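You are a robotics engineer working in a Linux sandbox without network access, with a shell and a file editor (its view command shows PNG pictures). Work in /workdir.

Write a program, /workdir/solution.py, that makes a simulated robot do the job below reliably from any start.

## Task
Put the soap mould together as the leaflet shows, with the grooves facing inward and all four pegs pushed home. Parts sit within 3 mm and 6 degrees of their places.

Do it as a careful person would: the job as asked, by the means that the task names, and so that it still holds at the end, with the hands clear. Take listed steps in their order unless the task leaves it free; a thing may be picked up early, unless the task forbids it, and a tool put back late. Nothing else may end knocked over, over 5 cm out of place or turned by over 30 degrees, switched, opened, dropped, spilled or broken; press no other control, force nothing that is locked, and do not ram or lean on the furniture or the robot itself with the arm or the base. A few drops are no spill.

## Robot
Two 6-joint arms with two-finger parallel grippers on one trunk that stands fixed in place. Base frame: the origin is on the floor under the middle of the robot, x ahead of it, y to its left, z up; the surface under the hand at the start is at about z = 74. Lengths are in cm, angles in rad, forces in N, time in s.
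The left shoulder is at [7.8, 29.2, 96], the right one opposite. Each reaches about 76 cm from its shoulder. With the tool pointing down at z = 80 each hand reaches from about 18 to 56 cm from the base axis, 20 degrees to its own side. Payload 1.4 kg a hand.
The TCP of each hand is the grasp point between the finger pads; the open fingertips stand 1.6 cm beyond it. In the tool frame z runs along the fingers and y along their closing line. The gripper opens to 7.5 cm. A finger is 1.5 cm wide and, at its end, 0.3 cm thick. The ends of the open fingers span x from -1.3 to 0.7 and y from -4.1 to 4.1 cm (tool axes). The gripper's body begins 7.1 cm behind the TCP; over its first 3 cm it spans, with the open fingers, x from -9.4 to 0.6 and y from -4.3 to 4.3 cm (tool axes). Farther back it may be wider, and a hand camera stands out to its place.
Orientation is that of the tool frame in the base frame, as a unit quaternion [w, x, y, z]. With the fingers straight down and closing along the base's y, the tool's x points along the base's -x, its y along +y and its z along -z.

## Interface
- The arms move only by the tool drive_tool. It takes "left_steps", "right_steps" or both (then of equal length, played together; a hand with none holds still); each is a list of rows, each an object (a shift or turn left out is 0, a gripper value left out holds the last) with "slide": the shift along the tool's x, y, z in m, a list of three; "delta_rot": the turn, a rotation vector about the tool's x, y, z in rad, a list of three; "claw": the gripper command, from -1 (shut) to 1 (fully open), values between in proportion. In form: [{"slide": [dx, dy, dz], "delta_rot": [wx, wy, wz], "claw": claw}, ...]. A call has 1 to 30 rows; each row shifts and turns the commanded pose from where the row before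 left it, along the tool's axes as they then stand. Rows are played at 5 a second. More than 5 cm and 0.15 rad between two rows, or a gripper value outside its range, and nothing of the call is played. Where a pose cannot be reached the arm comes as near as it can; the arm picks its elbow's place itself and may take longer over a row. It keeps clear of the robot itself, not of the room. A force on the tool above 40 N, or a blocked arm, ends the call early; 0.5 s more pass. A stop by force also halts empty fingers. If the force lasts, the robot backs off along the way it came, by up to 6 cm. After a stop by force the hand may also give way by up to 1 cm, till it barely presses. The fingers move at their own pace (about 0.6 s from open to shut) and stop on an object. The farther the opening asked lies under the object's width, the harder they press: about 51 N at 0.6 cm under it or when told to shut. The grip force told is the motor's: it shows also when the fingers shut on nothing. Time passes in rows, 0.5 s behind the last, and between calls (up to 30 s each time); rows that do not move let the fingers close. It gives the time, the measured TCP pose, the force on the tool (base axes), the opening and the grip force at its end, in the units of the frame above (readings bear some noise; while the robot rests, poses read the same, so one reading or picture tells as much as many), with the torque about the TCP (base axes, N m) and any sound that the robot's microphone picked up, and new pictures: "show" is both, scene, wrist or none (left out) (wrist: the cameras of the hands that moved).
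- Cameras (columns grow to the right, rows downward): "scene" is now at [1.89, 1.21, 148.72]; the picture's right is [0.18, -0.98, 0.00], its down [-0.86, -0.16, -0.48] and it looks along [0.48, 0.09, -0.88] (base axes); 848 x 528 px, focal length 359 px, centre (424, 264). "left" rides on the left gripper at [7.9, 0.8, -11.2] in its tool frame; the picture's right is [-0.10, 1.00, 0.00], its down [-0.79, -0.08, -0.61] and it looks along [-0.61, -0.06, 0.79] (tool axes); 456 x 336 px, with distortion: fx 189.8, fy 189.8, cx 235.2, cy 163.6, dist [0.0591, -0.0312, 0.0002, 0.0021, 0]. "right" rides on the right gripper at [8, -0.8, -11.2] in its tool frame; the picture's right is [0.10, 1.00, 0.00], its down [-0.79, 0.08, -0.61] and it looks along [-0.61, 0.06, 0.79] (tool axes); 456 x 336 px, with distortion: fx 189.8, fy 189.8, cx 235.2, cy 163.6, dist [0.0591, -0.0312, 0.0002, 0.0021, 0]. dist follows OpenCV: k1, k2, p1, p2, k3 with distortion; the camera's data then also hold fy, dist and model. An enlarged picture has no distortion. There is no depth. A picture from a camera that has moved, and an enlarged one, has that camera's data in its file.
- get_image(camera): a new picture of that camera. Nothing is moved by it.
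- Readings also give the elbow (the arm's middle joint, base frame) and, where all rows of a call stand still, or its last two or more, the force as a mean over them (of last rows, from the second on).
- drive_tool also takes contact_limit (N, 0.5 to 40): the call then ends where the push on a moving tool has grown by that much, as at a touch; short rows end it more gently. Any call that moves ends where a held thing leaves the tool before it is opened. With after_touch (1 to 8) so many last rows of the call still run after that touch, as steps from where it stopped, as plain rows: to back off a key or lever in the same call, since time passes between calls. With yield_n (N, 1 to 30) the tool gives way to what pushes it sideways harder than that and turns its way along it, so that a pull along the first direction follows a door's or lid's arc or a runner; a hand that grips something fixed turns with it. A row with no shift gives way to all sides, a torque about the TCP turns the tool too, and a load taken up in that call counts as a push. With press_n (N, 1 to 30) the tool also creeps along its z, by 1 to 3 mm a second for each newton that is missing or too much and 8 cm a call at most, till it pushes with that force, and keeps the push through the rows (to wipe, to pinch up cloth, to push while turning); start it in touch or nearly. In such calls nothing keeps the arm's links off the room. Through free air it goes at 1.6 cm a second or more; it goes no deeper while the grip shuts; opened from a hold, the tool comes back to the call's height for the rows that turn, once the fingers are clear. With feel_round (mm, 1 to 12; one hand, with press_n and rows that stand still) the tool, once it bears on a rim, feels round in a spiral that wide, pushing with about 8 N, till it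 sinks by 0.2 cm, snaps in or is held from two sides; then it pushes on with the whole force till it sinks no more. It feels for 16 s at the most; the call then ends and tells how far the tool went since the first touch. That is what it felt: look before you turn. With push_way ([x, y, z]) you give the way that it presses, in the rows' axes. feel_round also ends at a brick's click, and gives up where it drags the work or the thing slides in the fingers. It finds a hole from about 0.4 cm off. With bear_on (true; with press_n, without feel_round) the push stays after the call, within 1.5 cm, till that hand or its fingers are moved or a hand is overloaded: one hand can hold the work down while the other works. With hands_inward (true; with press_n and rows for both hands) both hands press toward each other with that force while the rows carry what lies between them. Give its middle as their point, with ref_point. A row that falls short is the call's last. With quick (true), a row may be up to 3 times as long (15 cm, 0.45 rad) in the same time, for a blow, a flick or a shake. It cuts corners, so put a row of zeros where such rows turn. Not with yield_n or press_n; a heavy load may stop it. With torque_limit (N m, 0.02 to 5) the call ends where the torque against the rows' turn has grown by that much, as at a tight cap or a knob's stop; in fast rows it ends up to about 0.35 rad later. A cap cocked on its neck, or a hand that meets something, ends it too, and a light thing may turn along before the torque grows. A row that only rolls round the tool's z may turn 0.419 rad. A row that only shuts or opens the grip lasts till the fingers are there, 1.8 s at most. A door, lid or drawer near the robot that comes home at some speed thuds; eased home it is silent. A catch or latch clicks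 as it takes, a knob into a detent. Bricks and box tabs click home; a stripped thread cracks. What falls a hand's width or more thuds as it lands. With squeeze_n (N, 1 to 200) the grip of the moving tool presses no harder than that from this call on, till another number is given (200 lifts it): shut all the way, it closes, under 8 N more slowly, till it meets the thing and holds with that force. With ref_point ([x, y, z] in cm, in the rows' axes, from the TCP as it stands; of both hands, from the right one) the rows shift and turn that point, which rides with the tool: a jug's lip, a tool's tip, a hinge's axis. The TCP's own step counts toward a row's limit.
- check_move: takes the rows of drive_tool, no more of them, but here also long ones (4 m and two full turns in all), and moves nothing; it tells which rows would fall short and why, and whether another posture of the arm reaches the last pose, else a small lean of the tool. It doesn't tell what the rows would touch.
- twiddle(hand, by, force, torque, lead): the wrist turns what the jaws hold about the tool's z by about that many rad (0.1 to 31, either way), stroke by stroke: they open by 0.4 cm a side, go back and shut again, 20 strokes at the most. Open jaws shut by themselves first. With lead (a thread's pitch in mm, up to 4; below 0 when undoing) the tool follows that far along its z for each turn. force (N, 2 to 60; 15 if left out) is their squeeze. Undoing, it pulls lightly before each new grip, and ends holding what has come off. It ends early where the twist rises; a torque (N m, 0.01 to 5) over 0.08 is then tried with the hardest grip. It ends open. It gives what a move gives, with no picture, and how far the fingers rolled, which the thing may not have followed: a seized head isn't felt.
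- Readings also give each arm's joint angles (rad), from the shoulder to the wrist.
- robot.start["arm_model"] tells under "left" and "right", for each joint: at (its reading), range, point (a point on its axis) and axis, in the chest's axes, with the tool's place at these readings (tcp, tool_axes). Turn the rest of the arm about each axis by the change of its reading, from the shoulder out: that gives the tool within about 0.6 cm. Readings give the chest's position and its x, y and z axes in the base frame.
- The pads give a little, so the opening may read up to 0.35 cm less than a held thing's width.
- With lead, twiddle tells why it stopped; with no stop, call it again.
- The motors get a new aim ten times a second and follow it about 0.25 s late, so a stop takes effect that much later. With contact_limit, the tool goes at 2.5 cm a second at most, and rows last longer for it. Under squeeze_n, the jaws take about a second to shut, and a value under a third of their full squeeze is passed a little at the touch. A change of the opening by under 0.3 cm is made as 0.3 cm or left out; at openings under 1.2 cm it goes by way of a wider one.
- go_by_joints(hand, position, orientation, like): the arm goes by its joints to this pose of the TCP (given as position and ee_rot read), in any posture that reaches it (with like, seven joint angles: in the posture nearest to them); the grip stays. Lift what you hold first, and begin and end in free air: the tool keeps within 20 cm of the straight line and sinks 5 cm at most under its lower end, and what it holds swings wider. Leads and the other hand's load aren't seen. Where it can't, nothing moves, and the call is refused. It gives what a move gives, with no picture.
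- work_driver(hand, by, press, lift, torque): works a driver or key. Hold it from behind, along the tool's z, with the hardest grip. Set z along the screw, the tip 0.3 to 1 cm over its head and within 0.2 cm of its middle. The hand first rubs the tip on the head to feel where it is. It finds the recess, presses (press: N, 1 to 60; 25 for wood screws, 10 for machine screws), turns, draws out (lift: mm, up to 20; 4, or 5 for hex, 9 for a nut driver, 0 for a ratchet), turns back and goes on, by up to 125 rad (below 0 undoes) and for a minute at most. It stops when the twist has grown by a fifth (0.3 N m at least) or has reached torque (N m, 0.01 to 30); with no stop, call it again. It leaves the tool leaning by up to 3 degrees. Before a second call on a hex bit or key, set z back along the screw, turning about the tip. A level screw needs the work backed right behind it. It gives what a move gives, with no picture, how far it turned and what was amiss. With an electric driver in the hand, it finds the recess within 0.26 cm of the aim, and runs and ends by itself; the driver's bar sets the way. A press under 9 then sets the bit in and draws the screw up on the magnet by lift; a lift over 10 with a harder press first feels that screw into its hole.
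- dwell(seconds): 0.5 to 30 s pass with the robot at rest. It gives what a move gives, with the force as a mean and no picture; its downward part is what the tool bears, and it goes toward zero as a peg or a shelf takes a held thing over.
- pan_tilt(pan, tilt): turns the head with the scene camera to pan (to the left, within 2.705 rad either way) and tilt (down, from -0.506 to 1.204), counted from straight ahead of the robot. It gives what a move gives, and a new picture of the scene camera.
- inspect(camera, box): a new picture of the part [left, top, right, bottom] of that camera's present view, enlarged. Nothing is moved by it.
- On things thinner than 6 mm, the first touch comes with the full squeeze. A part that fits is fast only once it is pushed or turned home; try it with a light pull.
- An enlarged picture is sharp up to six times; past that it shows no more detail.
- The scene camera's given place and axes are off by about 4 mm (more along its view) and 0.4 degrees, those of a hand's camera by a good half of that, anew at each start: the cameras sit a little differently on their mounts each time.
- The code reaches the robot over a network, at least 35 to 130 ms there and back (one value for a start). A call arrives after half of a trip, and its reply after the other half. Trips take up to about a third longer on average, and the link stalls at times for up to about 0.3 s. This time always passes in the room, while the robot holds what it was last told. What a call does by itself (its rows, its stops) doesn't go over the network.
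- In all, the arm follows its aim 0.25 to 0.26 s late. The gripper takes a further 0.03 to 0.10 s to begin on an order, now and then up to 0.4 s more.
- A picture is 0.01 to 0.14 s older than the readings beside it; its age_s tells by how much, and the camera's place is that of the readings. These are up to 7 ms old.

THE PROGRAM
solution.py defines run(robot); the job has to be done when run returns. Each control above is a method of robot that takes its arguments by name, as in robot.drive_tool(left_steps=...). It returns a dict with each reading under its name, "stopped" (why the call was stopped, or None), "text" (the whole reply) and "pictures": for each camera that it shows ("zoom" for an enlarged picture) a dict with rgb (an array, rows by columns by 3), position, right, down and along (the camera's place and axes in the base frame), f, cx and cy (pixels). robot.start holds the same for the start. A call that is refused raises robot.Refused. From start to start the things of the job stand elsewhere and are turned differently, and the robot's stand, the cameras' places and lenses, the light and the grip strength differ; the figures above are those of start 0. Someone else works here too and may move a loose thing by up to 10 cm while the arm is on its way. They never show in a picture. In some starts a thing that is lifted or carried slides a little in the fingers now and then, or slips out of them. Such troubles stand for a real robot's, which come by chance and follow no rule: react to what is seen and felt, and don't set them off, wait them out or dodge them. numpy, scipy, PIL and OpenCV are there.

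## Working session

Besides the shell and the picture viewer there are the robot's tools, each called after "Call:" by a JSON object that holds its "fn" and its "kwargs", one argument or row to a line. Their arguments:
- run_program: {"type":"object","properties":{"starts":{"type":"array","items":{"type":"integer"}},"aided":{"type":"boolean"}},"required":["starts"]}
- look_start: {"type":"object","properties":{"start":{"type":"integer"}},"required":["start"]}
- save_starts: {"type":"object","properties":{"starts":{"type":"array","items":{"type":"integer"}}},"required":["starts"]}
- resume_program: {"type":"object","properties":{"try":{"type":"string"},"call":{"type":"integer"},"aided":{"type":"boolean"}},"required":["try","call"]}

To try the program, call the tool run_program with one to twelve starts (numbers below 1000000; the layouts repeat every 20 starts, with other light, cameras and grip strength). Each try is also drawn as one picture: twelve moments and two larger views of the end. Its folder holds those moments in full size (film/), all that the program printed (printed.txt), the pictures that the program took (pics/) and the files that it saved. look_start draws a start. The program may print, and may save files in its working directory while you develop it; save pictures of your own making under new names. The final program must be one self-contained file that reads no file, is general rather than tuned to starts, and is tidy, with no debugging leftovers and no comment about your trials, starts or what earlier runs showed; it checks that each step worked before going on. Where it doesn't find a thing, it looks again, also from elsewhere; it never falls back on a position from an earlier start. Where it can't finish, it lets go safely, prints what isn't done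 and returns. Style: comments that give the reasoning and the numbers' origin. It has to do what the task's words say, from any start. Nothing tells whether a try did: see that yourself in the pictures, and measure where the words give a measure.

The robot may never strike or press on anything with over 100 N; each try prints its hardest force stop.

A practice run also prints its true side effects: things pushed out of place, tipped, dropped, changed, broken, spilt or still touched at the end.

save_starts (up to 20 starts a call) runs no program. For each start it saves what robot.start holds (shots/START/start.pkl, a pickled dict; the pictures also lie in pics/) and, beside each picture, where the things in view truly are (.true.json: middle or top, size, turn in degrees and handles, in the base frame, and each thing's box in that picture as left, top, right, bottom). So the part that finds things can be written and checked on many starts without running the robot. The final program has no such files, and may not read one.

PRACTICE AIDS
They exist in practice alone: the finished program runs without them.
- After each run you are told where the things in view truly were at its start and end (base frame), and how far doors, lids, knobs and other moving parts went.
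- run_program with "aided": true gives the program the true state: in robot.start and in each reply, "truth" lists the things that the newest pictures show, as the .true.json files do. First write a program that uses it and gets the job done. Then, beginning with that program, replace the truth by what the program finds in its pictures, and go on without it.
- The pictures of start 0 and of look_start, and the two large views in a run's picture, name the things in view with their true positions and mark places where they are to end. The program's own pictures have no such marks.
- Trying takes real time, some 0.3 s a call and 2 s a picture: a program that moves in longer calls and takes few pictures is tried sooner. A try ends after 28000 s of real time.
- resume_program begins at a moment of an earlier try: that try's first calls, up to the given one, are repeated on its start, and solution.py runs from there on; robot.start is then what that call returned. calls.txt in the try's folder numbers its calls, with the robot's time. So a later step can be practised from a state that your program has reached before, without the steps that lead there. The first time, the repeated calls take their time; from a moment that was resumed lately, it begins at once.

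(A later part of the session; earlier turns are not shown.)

Call:
{"fn": "run_program", "kwargs": {
  "starts": [119,120,121,122,123,124,125,126,127,128]
}}

```text
start 119: the program ran to its end; ended at 828 s after 873 calls; force stops 0; side effects: none; picture: runs/056_start119/film.png
truly, at the start (base frame, cm): soap mould base middle [46.8, 26.0, 74.9], turned -89.0 degrees; mould end board middle [40.7, 3.9, 77.6], turned -97.0 degrees; mould side board middle [44.6, 46.8, 76.5], turned -3.0 degrees; long divider middle [45.8, 57.4, 77.1], turned -5.0 degrees; top batten middle [63.4, 17.7, 74.6], turned -92.0 degrees; mould end board middle [43.6, -2.0, 77.6], turned -90.0 degrees; mould side board middle [55.1, 52.3, 76.5], turned -1.0 degrees; long divider middle [46.1, 61.6, 77.1], turned -5.0 degrees; top batten middle [50.9, 68.3, 74.6], turned 174.0 degrees; short divider middle [41.6, -9.7, 77.1], turned -99.0 degrees; mould peg middle [54.9, -8.7, 78.2], turned -87.0 degrees; short divider middle [41.0, -13.3, 77.1], turned -99.0 degrees; mould peg middle [55.1, -12.4, 78.2], turned -87.0 degrees; short divider middle [40.5, -17.0, 77.1], turned -99.0 degrees; mould peg middle [55.3, -16.1, 78.2], turned -87.0 degrees; short divider middle [39.9, -20.6, 77.1], turned -99.0 degrees
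truly, at the end (base frame, cm): soap mould base middle [40.3, 26.1, 74.9], turned -89.0 degrees; mould end board middle [40.2, 39.1, 78.8], turned 91.0 degrees; mould side board middle [48.5, 26.2, 78.3], turned -89.0 degrees; long divider middle [43.0, 26.2, 78.3], turned -89.0 degrees; top batten middle [45.5, 26.2, 81.4], turned 91.0 degrees; mould end board middle [40.6, 13.3, 78.8], turned -89.0 degrees; mould side board middle [32.3, 26.1, 78.3], turned 91.0 degrees; long divider middle [37.9, 26.2, 78.3], turned -89.0 degrees; top batten middle [35.4, 26.1, 81.4], turned 91.0 degrees; short divider middle [40.5, 18.8, 78.3], turned -89.0 degrees; mould peg middle [49.6, 39.2, 79.5], turned -104.0 degrees; short divider middle [40.5, 23.7, 78.3], turned -89.0 degrees; mould peg middle [30.9, 39.0, 79.5], turned 31.0 degrees; short divider middle [40.4, 28.6, 78.3], turned -90.0 degrees; mould peg middle [31.2, 13.2, 79.5], turned -14.0 degrees; short divider middle [40.4, 33.5, 78.3], turned -90.0 degrees

start 120: the program ran to its end; ended at 848 s after 981 calls; force stops 0; side effects: none; picture: runs/056_start120/film.png
truly, at the start (base frame, cm): soap mould base middle [40.9, 15.9, 74.9], turned -87.0 degrees; mould end board middle [46.6, -6.4, 77.6], turned -92.0 degrees; mould side board middle [47.9, 38.1, 76.5], turned -1.0 degrees; long divider middle [51.6, 46.6, 77.1], turned -7.0 degrees; top batten middle [67.5, 7.7, 74.6], turned -96.0 degrees; mould end board middle [46.2, -11.4, 77.6], turned -87.0 degrees; mould side board middle [45.5, 41.5, 76.5], turned 0.0 degrees; long divider middle [52.1, 50.7, 77.1], turned -7.0 degrees; top batten middle [47.2, 65.3, 74.6], turned -32.0 degrees; short divider middle [37.8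, -21.5, 77.1], turned -73.0 degrees; mould peg middle [61.2, -20.8, 78.2], turned -116.0 degrees; short divider middle [38.9, -25.0, 77.1], turned -73.0 degrees; mould peg middle [59.6, -24.1, 78.2], turned -116.0 degrees; short divider middle [40.0, -28.6, 77.1], turned -73.0 degrees; mould peg middle [57.9, -27.4, 78.2], turned -116.0 degrees; short divider middle [41.1, -32.1, 77.1], turned -73.0 degrees
truly, at the end (base frame, cm): soap mould base middle [39.5, 15.6, 74.9], turned -87.0 degrees; mould end board middle [38.8, 28.5, 78.8], turned 93.0 degrees; mould side board middle [47.6, 16.0, 78.3], turned -87.0 degrees; long divider middle [36.9, 15.4, 78.3], turned -87.0 degrees; top batten middle [44.6, 15.9, 81.4], turned -87.0 degrees; mould end board middle [40.2, 2.7, 78.8], turned -87.0 degrees; mould side board middle [31.4, 15.1, 78.3], turned 93.0 degrees; long divider middle [42.0, 15.7, 78.3], turned -87.0 degrees; top batten middle [34.5, 15.3, 81.4], turned -87.0 degrees; short divider middle [39.8, 8.2, 78.3], turned -86.0 degrees; mould peg middle [30.9, 2.2, 79.5], turned -27.0 degrees; short divider middle [39.6, 13.2, 78.3], turned -87.0 degrees; mould peg middle [49.5, 3.3, 79.5], turned -72.0 degrees; short divider middle [39.4, 18.0, 78.3], turned -87.0 degrees; mould peg middle [29.4, 28.0, 79.5], turned -27.0 degrees; short divider middle [39.1, 22.9, 78.3], turned -87.0 degrees
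Trouble: the end board 2 is no longer in the right hand

start 121: the program ran to its end; ended at 712 s after 837 calls; force stops 0; side effects: none; picture: runs/056_start121/film.png
truly, at the start (base frame, cm): soap mould base middle [37.5, 6.3, 74.9], turned -93.0 degrees; mould end board middle [43.4, -14.6, 77.6], turned -97.0 degrees; mould side board middle [40.3, 26.2, 76.5], turned 1.0 degrees; long divider middle [35.1, 36.5, 77.1], turned -7.0 degrees; top batten middle [53.1, 6.2, 74.6], turned -89.0 degrees; mould end board middle [39.4, -22.1, 77.6], turned 90.0 degrees; mould side board middle [40.6, 29.9, 76.5], turned -2.0 degrees; long divider middle [35.6, 40.6, 77.1], turned -7.0 degrees; top batten middle [53.6, 50.7, 74.6], turned -178.0 degrees; short divider middle [36.9, -29.6, 77.1], turned -83.0 degrees; mould peg middle [51.8, -28.5, 78.2], turned -77.0 degrees; short divider middle [37.3, -33.3, 77.1], turned -83.0 degrees; mould peg middle [52.7, -32.1, 78.2], turned -77.0 degrees; short divider middle [37.8, -37.0, 77.1], turned -83.0 degrees; mould peg middle [53.5, -35.7, 78.2], turned -77.0 degrees; short divider middle [38.2, -40.7, 77.1], turned -83.0 degrees
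truly, at the end (base frame, cm): soap mould base middle [37.6, 6.4, 74.9], turned -93.0 degrees; mould end board middle [36.8, -6.5, 78.8], turned -93.0 degrees; mould side board middle [29.4, 6.9, 78.3], turned 87.0 degrees; long divider middle [40.1, 6.3, 78.3], turned -93.0 degrees; top batten middle [32.4, 6.6, 81.4], turned -94.0 degrees; mould end board middle [38.3, 19.3, 78.8], turned 87.0 degrees; mould side board middle [45.6, 5.9, 78.3], turned -93.0 degrees; long divider middle [35.0, 6.6, 78.3], turned -93.0 degrees; top batten middle [42.7, 6.0, 81.4], turned 87.0 degrees; short divider middle [37.4, 3.9, 78.3], turned -93.0 degrees; mould peg middle [27.4, -6.0, 79.5], turned 102.0 degrees; short divider middle [37.1, -0.9, 78.3], turned -93.0 degrees; mould peg middle [46.0, -7.0, 79.5], turned 57.0 degrees; short divider middle [37.6, 8.9, 78.3], turned -94.0 degrees; mould peg middle [29.0, 19.8, 79.5], turned 56.0 degrees; short divider middle [38.0, 13.8, 78.3], turned -93.0 degrees
Trouble: the end board 1 may have left its place

start 122: the program ran to its end; ended at 872 s after 981 calls; force stops 0; side effects: none; picture: runs/056_start122/film.png
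truly, at the start (base frame, cm): soap mould base middle [40.4, 4.1, 74.9], turned 77.0 degrees; mould end board middle [62.0, -29.3, 77.6], turned 173.0 degrees; mould side board middle [45.9, 25.9, 76.5], turned 0.0 degrees; long divider middle [50.8, 45.0, 77.1], turned -1.0 degrees; top batten middle [59.7, 4.0, 74.6], turned 93.0 degrees; mould end board middle [44.6, -43.7, 77.6], turned -59.0 degrees; mould side board middle [44.0, 32.7, 76.5], turned 13.0 degrees; long divider middle [50.9, 49.2, 77.1], turned -1.0 degrees; top batten middle [51.7, 63.6, 74.6], turned 156.0 degrees; short divider middle [39.9, -18.2, 77.1], turned -87.0 degrees; mould peg middle [55.9, -18.3, 78.2], turned -102.0 degrees; short divider middle [40.1, -21.9, 77.1], turned -87.0 degrees; mould peg middle [55.1, -21.9, 78.2], turned -102.0 degrees; short divider middle [40.3, -25.6, 77.1], turned -87.0 degrees; mould peg middle [54.3, -25.5, 78.2], turned -102.0 degrees; short divider middle [40.5, -29.3, 77.1], turned -87.0 degrees
truly, at the end (base frame, cm): soap mould base middle [40.3, 4.2, 74.9], turned 77.0 degrees; mould end board middle [37.3, -8.3, 78.8], turned -104.0 degrees; mould side board middle [32.3, 6.2, 78.3], turned 77.0 degrees; long divider middle [42.7, 3.6, 78.3], turned -104.0 degrees; top batten middle [45.2, 3.1, 81.5], turned 77.0 degrees; mould end board middle [43.3, 16.8, 78.8], turned 76.0 degrees; mould side board middle [48.2, 2.3, 78.3], turned -104.0 degrees; long divider middle [37.8, 4.8, 78.3], turned -104.0 degrees; top batten middle [35.3, 5.4, 81.4], turned 76.0 degrees; short divider middle [38.6, -2.9, 78.3], turned -104.0 degrees; mould peg middle [28.2, -6.2, 79.5], turned -28.0 degrees; short divider middle [39.7, 1.9, 78.3],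 turned -104.0 degrees; mould peg middle [46.4, -10.6, 79.5], turned -149.0 degrees; short divider middle [40.9, 6.6, 78.3], turned -104.0 degrees; mould peg middle [34.2, 18.9, 79.5], turned 18.0 degrees; short divider middle [42.0, 11.4, 78.3], turned -104.0 degrees
Trouble: the end board 1 is no longer in the left hand
Trouble: the short divider 1 may have left its place

start 123: the program ran to its end; ended at 827 s after 971 calls; force stops 0; side effects: none; picture: runs/056_start123/film.png
truly, at the start (base frame, cm): soap mould base middle [44.7, 16.3, 74.9], turned -95.0 degrees; mould end board middle [38.5, -4.4, 77.6], turned 90.0 degrees; mould side board middle [43.9, 37.5, 76.5], turned 1.0 degrees; long divider middle [42.3, 47.2, 77.1], turned 0.0 degrees; top batten middle [62.1, 18.9, 74.6], turned 88.0 degrees; mould end board middle [40.1, -12.6, 77.6], turned 96.0 degrees; mould side board middle [47.0, 42.0, 76.5], turned 2.0 degrees; long divider middle [42.3, 51.4, 77.1], turned 0.0 degrees; top batten middle [44.9, 64.3, 74.6], turned 143.0 degrees; short divider middle [36.8, -21.4, 77.1], turned -68.0 degrees; mould peg middle [58.2, -10.8, 78.2], turned -88.0 degrees; short divider middle [38.2, -24.8, 77.1], turned -68.0 degrees; mould peg middle [58.4, -14.5, 78.2], turned -88.0 degrees; short divider middle [39.5, -28.2, 77.1], turned -68.0 degrees; mould peg middle [58.5, -18.2, 78.2], turned -88.0 degrees; short divider middle [40.9, -31.7, 77.1], turned -68.0 degrees
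truly, at the end (base frame, cm): soap mould base middle [39.7, 16.6, 74.9], turned -94.0 degrees; mould end board middle [38.8, 3.7, 78.8], turned -94.0 degrees; mould side board middle [31.6, 17.1, 78.3], turned 86.0 degrees; long divider middle [42.2, 16.4, 78.3], turned -94.0 degrees; top batten middle [44.8, 16.2, 81.4], turned 86.0 degrees; mould end board middle [40.5, 29.4, 78.8], turned 86.0 degrees; mould side board middle [47.8, 16.0, 78.3], turned -94.0 degrees; long divider middle [37.1, 16.7, 78.3], turned -94.0 degrees; top batten middle [34.7, 16.9, 81.4], turned 86.0 degrees; short divider middle [39.1, 9.2, 78.3], turned -94.0 degrees; mould peg middle [49.9, 28.8, 79.5], turned -138.0 degrees; short divider middle [39.5, 14.1, 78.3], turned -94.0 degrees; mould peg middle [29.6, 4.4, 79.5], turned -19.0 degrees; short divider middle [40.1, 23.9, 78.3], turned -94.0 degrees; mould peg middle [48.1, 3.1, 79.5], turned -64.0 degrees; short divider middle [39.8, 18.9, 78.3], turned -94.0 degrees

start 124: the program ran to its end; ended at 875 s after 957 calls; force stops 0; side effects: none; picture: runs/056_start124/film.png
truly, at the start (base frame, cm): soap mould base middle [35.0, 15.7, 74.9], turned 81.0 degrees; mould end board middle [36.6, -7.9, 77.6], turned -102.0 degrees; mould side board middle [40.5, 36.5, 76.5], turned 0.0 degrees; long divider middle [36.0, 46.0, 77.1], turned 0.0 degrees; top batten middle [58.0, 14.1, 74.6], turned 74.0 degrees; mould end board middle [56.5, -22.8, 77.6], turned 10.0 degrees; mould side board middle [39.5, 40.0, 76.5], turned 0.0 degrees; long divider middle [36.0, 50.2, 77.1], turned 0.0 degrees; top batten middle [45.2, 63.4, 74.6], turned -161.0 degrees; short divider middle [36.2, -18.3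, 77.1], turned -86.0 degrees; mould peg middle [50.1, -17.8, 78.2], turned -95.0 degrees; short divider middle [36.4, -22.0, 77.1], turned -86.0 degrees; mould peg middle [49.8, -21.5, 78.2], turned -95.0 degrees; short divider middle [36.7, -25.7, 77.1], turned -86.0 degrees; mould peg middle [49.5, -25.2, 78.2], turned -95.0 degrees; short divider middle [36.9, -29.4, 77.1], turned -86.0 degrees
truly, at the end (base frame, cm): soap mould base middle [35.0, 15.7, 74.9], turned 81.0 degrees; mould end board middle [36.9, 28.4, 78.8], turned 81.0 degrees; mould side board middle [43.0, 14.4, 78.3], turned -99.0 degrees; long divider middle [37.5, 15.2, 78.3], turned -99.0 degrees; top batten middle [30.0, 16.5, 81.4], turned 81.0 degrees; mould end board middle [33.0, 2.9, 78.8], turned -99.0 degrees; mould side board middle [26.9, 16.8, 78.3], turned 81.0 degrees; long divider middle [32.5, 16.0, 78.3], turned -99.0 degrees; top batten middle [39.9, 15.0, 81.5], turned 81.0 degrees; short divider middle [33.9, 8.4, 78.3], turned -99.0 degrees; mould peg middle [46.1, 27.1, 79.5], turned -114.0 degrees; short divider middle [34.7, 13.2, 78.3], turned -99.0 degrees; mould peg middle [23.8, 4.3, 79.5], turned 66.0 degrees; short divider middle [36.0, 22.9, 78.3], turned -99.0 degrees; mould peg middle [42.2, 1.5, 79.5], turned 21.0 degrees; short divider middle [35.3, 18.0, 78.3], turned -99.0 degrees

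start 125: the program ran to its end; ended at 819 s after 933 calls; force stops 0; side effects: none; picture: runs/056_start125/film.png
truly, at the start (base frame, cm): soap mould base middle [40.2, 14.3, 74.9], turned -86.0 degrees; mould end board middle [38.2, -6.6, 77.6], turned -89.0 degrees; mould side board middle [44.1, 35.3, 76.5], turned -1.0 degrees; long divider middle [37.5, 48.6, 77.1], turned -10.0 degrees; top batten middle [58.7, 11.2, 74.6], turned -86.0 degrees; mould end board middle [34.9, -11.2, 77.6], turned -91.0 degrees; mould side board middle [38.9, 40.3, 76.5], turned 3.0 degrees; long divider middle [38.2, 52.8, 77.1], turned -10.0 degrees; top batten middle [45.5, 63.5, 74.6], turned -16.0 degrees; short divider middle [33.8, -21.3, 77.1], turned -69.0 degrees; mould peg middle [62.7, -12.3, 78.2], turned -116.0 degrees; short divider middle [35.1, -24.7, 77.1], turned -69.0 degrees; mould peg middle [61.0, -15.6, 78.2], turned -116.0 degrees; short divider middle [36.4, -28.2, 77.1], turned -69.0 degrees; mould peg middle [59.4, -18.9, 78.2], turned -116.0 degrees; short divider middle [37.7, -31.6, 77.1], turned -69.0 degrees
truly, at the end (base frame, cm): soap mould base middle [40.2, 14.3, 74.9], turned -86.0 degrees; mould end board middle [39.3, 27.1, 78.8], turned 94.0 degrees; mould side board middle [48.3, 14.8, 78.3], turned -86.0 degrees; long divider middle [37.7, 14.0, 78.3], turned -86.0 degrees; top batten middle [45.3, 14.7, 81.4], turned -86.0 degrees; mould end board middle [41.1, 1.4, 78.8], turned -86.0 degrees; mould side board middle [32.1, 13.6, 78.3], turned 94.0 degrees; long divider middle [42.8, 14.4, 78.3], turned -86.0 degrees; top batten middle [35.1, 14.0, 81.4], turned -86.0 degrees; short divider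 middle [40.8, 6.9, 78.3], turned -86.0 degrees; mould peg middle [50.3, 2.1, 79.5], turned -131.0 degrees; short divider middle [40.3, 11.8, 78.3], turned -86.0 degrees; mould peg middle [31.8, 0.7, 79.5], turned -26.0 degrees; short divider middle [40.1, 16.7, 78.3], turned -86.0 degrees; mould peg middle [30.0, 26.5, 79.5], turned -26.0 degrees; short divider middle [39.7, 21.6, 78.3], turned -86.0 degrees

start 126: the program ran to its end; ended at 798 s after 915 calls; force stops 0; side effects: none; picture: runs/056_start126/film.png
truly, at the start (base frame, cm): soap mould base middle [48.2, 6.2, 74.9], turned -94.0 degrees; mould end board middle [57.0, -14.5, 77.6], turned -95.0 degrees; mould side board middle [49.6, 27.2, 76.5], turned -3.0 degrees; long divider middle [51.0, 37.5, 77.1], turned 6.0 degrees; top batten middle [65.2, 7.9, 74.6], turned -85.0 degrees; mould end board middle [52.5, -19.7, 77.6], turned -92.0 degrees; mould side board middle [50.5, 31.5, 76.5], turned 0.0 degrees; long divider middle [50.5, 41.7, 77.1], turned 6.0 degrees; top batten middle [51.7, 54.2, 74.6], turned 29.0 degrees; short divider middle [44.3, -30.4, 77.1], turned -110.0 degrees; mould peg middle [58.4, -31.4, 78.2], turned -96.0 degrees; short divider middle [43.0, -33.9, 77.1], turned -110.0 degrees; mould peg middle [58.1, -35.1, 78.2], turned -96.0 degrees; short divider middle [41.8, -37.4, 77.1], turned -110.0 degrees; mould peg middle [57.7, -38.8, 78.2], turned -96.0 degrees; short divider middle [40.5, -40.8, 77.1], turned -110.0 degrees
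truly, at the end (base frame, cm): soap mould base middle [42.9, 6.0, 74.9], turned -92.0 degrees; mould end board middle [42.4, -6.9, 78.8], turned -92.0 degrees; mould side board middle [51.0, 5.8, 78.3], turned -92.0 degrees; long divider middle [45.5, 6.0, 78.3], turned -92.0 degrees; top batten middle [37.9, 6.2, 81.4], turned -92.0 degrees; mould end board middle [43.4, 18.9, 78.8], turned 88.0 degrees; mould side board middle [34.8, 6.3, 78.3], turned 88.0 degrees; long divider middle [40.4, 6.1, 78.3], turned -92.0 degrees; top batten middle [48.0, 5.9, 81.4], turned -92.0 degrees; short divider middle [42.9, 3.7, 78.3], turned -92.0 degrees; mould peg middle [33.1, -6.5, 79.5], turned -62.0 degrees; short divider middle [43.0, 8.5, 78.3], turned -92.0 degrees; mould peg middle [51.7, -7.2, 79.5], turned -62.0 degrees; short divider middle [42.7, -1.3, 78.3], turned -92.0 degrees; mould peg middle [34.1, 19.2, 79.5], turned 13.0 degrees; short divider middle [43.1, 13.4, 78.3], turned -92.0 degrees

start 127: the program ran to its end; ended at 679 s after 833 calls; force stops 0; side effects: none; picture: runs/056_start127/film.png
truly, at the start (base frame, cm): soap mould base middle [38.4, 7.2, 74.9], turned -89.0 degrees; mould end board middle [31.4, -15.2, 77.6], turned -102.0 degrees; mould side board middle [38.7, 57.4, 76.5], turned -177.0 degrees; long divider middle [40.5, 39.2, 77.1], turned 1.0 degrees; top batten middle [58.1, -1.8, 74.6], turned 98.0 degrees; mould end board middle [38.8, -22.0, 77.6], turned -88.0 degrees; mould side board middle [65.0, 28.5, 76.5], turned -174.0 degrees; long divider middle [40.4, 43.4, 77.1], turned 1.0 degrees; top batten middle [40.2, 50.1, 74.6], turned 4.0 degrees; short divider middle [37.0, -28.3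, 77.1], turned -100.0 degrees; mould peg middle [51.8, -30.7, 78.2], turned -76.0 degrees; short divider middle [36.4, -32.0, 77.1], turned -100.0 degrees; mould peg middle [52.7, -34.3, 78.2], turned -76.0 degrees; short divider middle [35.7, -35.6, 77.1], turned -100.0 degrees; short divider middle [35.1, -39.3, 77.1], turned -100.0 degrees; mould peg middle [54.5, -41.5, 78.2], turned -76.0 degrees
truly, at the end (base frame, cm): soap mould base middle [38.4, 7.2, 74.9], turned -89.0 degrees; mould end board middle [38.3, 20.1, 78.8], turned 91.0 degrees; mould side board middle [46.6, 7.3, 78.3], turned -89.0 degrees; long divider middle [35.9, 7.2, 78.3], turned -89.0 degrees; top batten middle [43.5, 7.2, 81.4], turned 91.0 degrees; mould end board middle [38.6, -5.7, 78.8], turned -89.0 degrees; mould side board middle [30.3, 7.1, 78.3], turned 91.0 degrees; long divider middle [41.0, 7.3, 78.3], turned -89.0 degrees; top batten middle [33.4, 7.1, 81.4], turned -89.0 degrees; short divider middle [38.6, -0.1, 78.3], turned -89.0 degrees; mould peg middle [29.3, -5.8, 79.5], turned 106.0 degrees; short divider middle [38.5, 4.8, 78.3], turned -89.0 degrees; mould peg middle [48.0, -5.7, 79.5], turned 46.0 degrees; short divider middle [38.4, 9.7, 78.3], turned -89.0 degrees; mould peg middle [29.0, 20.0, 79.5], turned 61.0 degrees; short divider middle [38.4, 14.6, 78.3], turned -89.0 degrees

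start 128: the program ran to its end; ended at 856 s after 950 calls; force stops 0; side effects: none; picture: runs/056_start128/film.png
truly, at the start (base frame, cm): soap mould base middle [43.3, 9.7, 74.9], turned -92.0 degrees; mould end board middle [43.3, -11.9, 77.6], turned -90.0 degrees; mould side board middle [46.0, 32.1, 76.5], turned 4.0 degrees; long divider middle [52.8, 43.1, 77.1], turned -3.0 degrees; top batten middle [62.6, 8.8, 74.6], turned -101.0 degrees; mould end board middle [46.4, -15.9, 77.6], turned -91.0 degrees; mould side board middle [44.8, 37.7, 76.5], turned -1.0 degrees; long divider middle [53.0, 47.3, 77.1], turned -3.0 degrees; top batten middle [49.4, 53.5, 74.6], turned 175.0 degrees; short divider middle [41.8, -24.1, 77.1], turned -86.0 degrees; mould peg middle [59.8, -25.2, 78.2], turned -112.0 degrees; short divider middle [42.0, -27.8, 77.1], turned -86.0 degrees; mould peg middle [58.4, -28.7, 78.2], turned -112.0 degrees; short divider middle [42.3, -31.5, 77.1], turned -86.0 degrees; mould peg middle [57.1, -32.1, 78.2], turned -112.0 degrees; short divider middle [42.6, -35.1, 77.1], turned -86.0 degrees
truly, at the end (base frame, cm): soap mould base middle [38.2, 9.9, 74.9], turned -93.0 degrees; mould end board middle [37.5, -3.0, 78.8], turned -93.0 degrees; mould side board middle [46.3, 9.5, 78.3], turned -93.0 degrees; long divider middle [40.8, 9.8, 78.3], turned -93.0 degrees; top batten middle [33.1, 10.1, 81.4], turned -93.0 degrees; mould end board middle [38.9, 22.8, 78.8], turned 87.0 degrees; mould side board middle [30.1, 10.3, 78.3], turned 87.0 degrees; long divider middle [35.7, 10.0, 78.3], turned -93.0 degrees; top batten middle [43.3, 9.7, 81.4], turned 87.0 degrees; short divider middle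 [37.9, 2.5, 78.3], turned -93.0 degrees; mould peg middle [28.2, -2.5, 79.5], turned -33.0 degrees; short divider middle [38.1, 7.5, 78.3], turned -93.0 degrees; mould peg middle [46.8, -3.5, 79.5], turned -123.0 degrees; short divider middle [38.4, 12.4, 78.3], turned -93.0 degrees; mould peg middle [29.5, 23.2, 79.5], turned -18.0 degrees; short divider middle [38.6, 17.3, 78.3], turned -93.0 degrees
Trouble: the short divider 4 is no longer in the right hand
```

```bash
cd /workdir && cat dev/build.py && grep -n "log(" src/*.py | cut -c1-200 && grep -n "before" src/i_hands.py
```

```text
import glob,re,sys
def source(final):
    s='\n\n'.join(open(f).read().rstrip('\n')+'\n' for f in sorted(glob.glob('/workdir/src/[a-z]_*.py')))
    if final: s=''.join(l for l in s.splitlines(True) if not l.lstrip().startswith('log('))
    return s
if __name__=='__main__':
    a=sys.argv[1:]+[None,None]
    if a[0]=='final': open('/workdir/solution.py','w').write(source(True))
    else:
        # usage: build.py [state file|-] [stop at kind]; the program text is embedded so that later edits do not affect queued tries
        text=source(False)+'\n'+open('/workdir/dev/viz.py').read().split('def campose')[0]+open('/workdir/dev/hooks.py').read()
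        open('/workdir/dev/prog.py','w').write(text)
        open('/workdir/solution.py','w').write("import sys,types\nprog=sys.modules['prog']=types.ModuleType('prog')\nexec(compile(%r,'/workdir/dev/prog.py','exec'),prog.__dict__)\ndef run(robot): prog.dev_run(robot,%r,%r)\n"%(text,None if a[0]=='-' else a[0],a[1]))
src/a_geom.py:39:def rot_log(R):
src/a_geom.py:73:    return np.r_[B[:3, 3] - A[:3, 3], rot_log(B[:3, :3] @ A[:3, :3].T)]
src/d_fit.py:31:    return np.log(np.asarray(rgb, np.float32) + 12) @ TO_TINT
src/d_fit.py:266:            merit = np.log(total + self.STRAY).sum(1) / self.SHARED - 0.5 * (steps + drift) ** 2 @ stiffness
src/e_survey.py:98:        log("stray", stray, labels)
src/g_world.py:312:                log("fallen", slope, *[f"{m.merit:.0f}/{m.support:.2f}/{m.share:.2f}/{apply(m.pose, middle)[2]:.1f}/{tilt_of(m.pose) / DEG:.0f}" for m in sorted(fine, key=lambda m: 
src/g_world.py:329:                log("in seat?", seat.name, support, count)
src/g_world.py:362:        log("search", thing.name, support, thing.fallen, thing.pose[:3, 3], yaw_of(thing.pose) / DEG, tilt_of(thing.pose) / DEG)
src/g_world.py:409:            log("examined", part.name, support, count, seat.short_by(part), own_step(seat.pose, part.pose))
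src/i_hands.py:68:        log("swing", _, lift, fold) if _ or lift else None
src/i_hands.py:125:            log("weak", *fits[-1].support(view=0))
src/i_hands.py:131:                log("missing", thing.name, support, count, fit)
src/i_hands.py:139:            log("lost", support, count, fit)
src/i_hands.py:178:            log("wide", support, *wide.support(), own_step(before, arm.grasp.local), wide)
src/i_hands.py:197:            log("mount", own_step(arm.mount, arm.camera.local), *fit.support(), fit)
src/i_hands.py:311:            log("pulled", drawn, off[2], arm.force)
src/i_hands.py:436:            log("stage", out, "try", tries, "short", seat.short_by(part), own_step(self.hand_at(hop, out), arm.hand.pose), arm.force)
src/i_hands.py:458:        log("let go", part.name, own_step(seat.pose, part.pose))
src/j_job.py:31:                log("TROUBLE", trouble, "" if isinstance(trouble, Trouble) else _tb.format_exc())
src/j_job.py:43:        log(self)
src/j_job.py:108:            log("PULL", batten.name, pull.arm.side, pull.along, pull.pitch / DEG, "roll", pull.roll, pull.distance, min(r[0] for r in rated))
src/j_job.py:124:                log("PULL base", pull.arm.side, pull.pitch / DEG, pull.distance)
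src/j_job.py:166:        log("HOP", hop.part.name, hop.arm.side, hop.grip.name, "->", hop.seat.name, hop.cost, len(route))
src/j_job.py:180:            log("HANDOVER", part.name, plan.margin, plan.give.arm.side, plan.give.grip.name, "->", plan.take.grip.name, plan.take.start / DEG, plan.take.cost, plan.place[:3, 3], yaw_o
src/j_job.py:190:            log("FETCH", part.name, hop.arm.side, hop.grip.name, hop.grip.point, hop.grip.attitude[2], hop.cost)
src/j_job.py:201:        log("MEND", part.name, self.mendings[part])
src/j_job.py:215:        log("SET DOWN", part.name, route and route[0].seat.name)
158:        part, before = arm.load, arm.grasp.local
178:            log("wide", support, *wide.support(), own_step(before, arm.grasp.local), wide)
```

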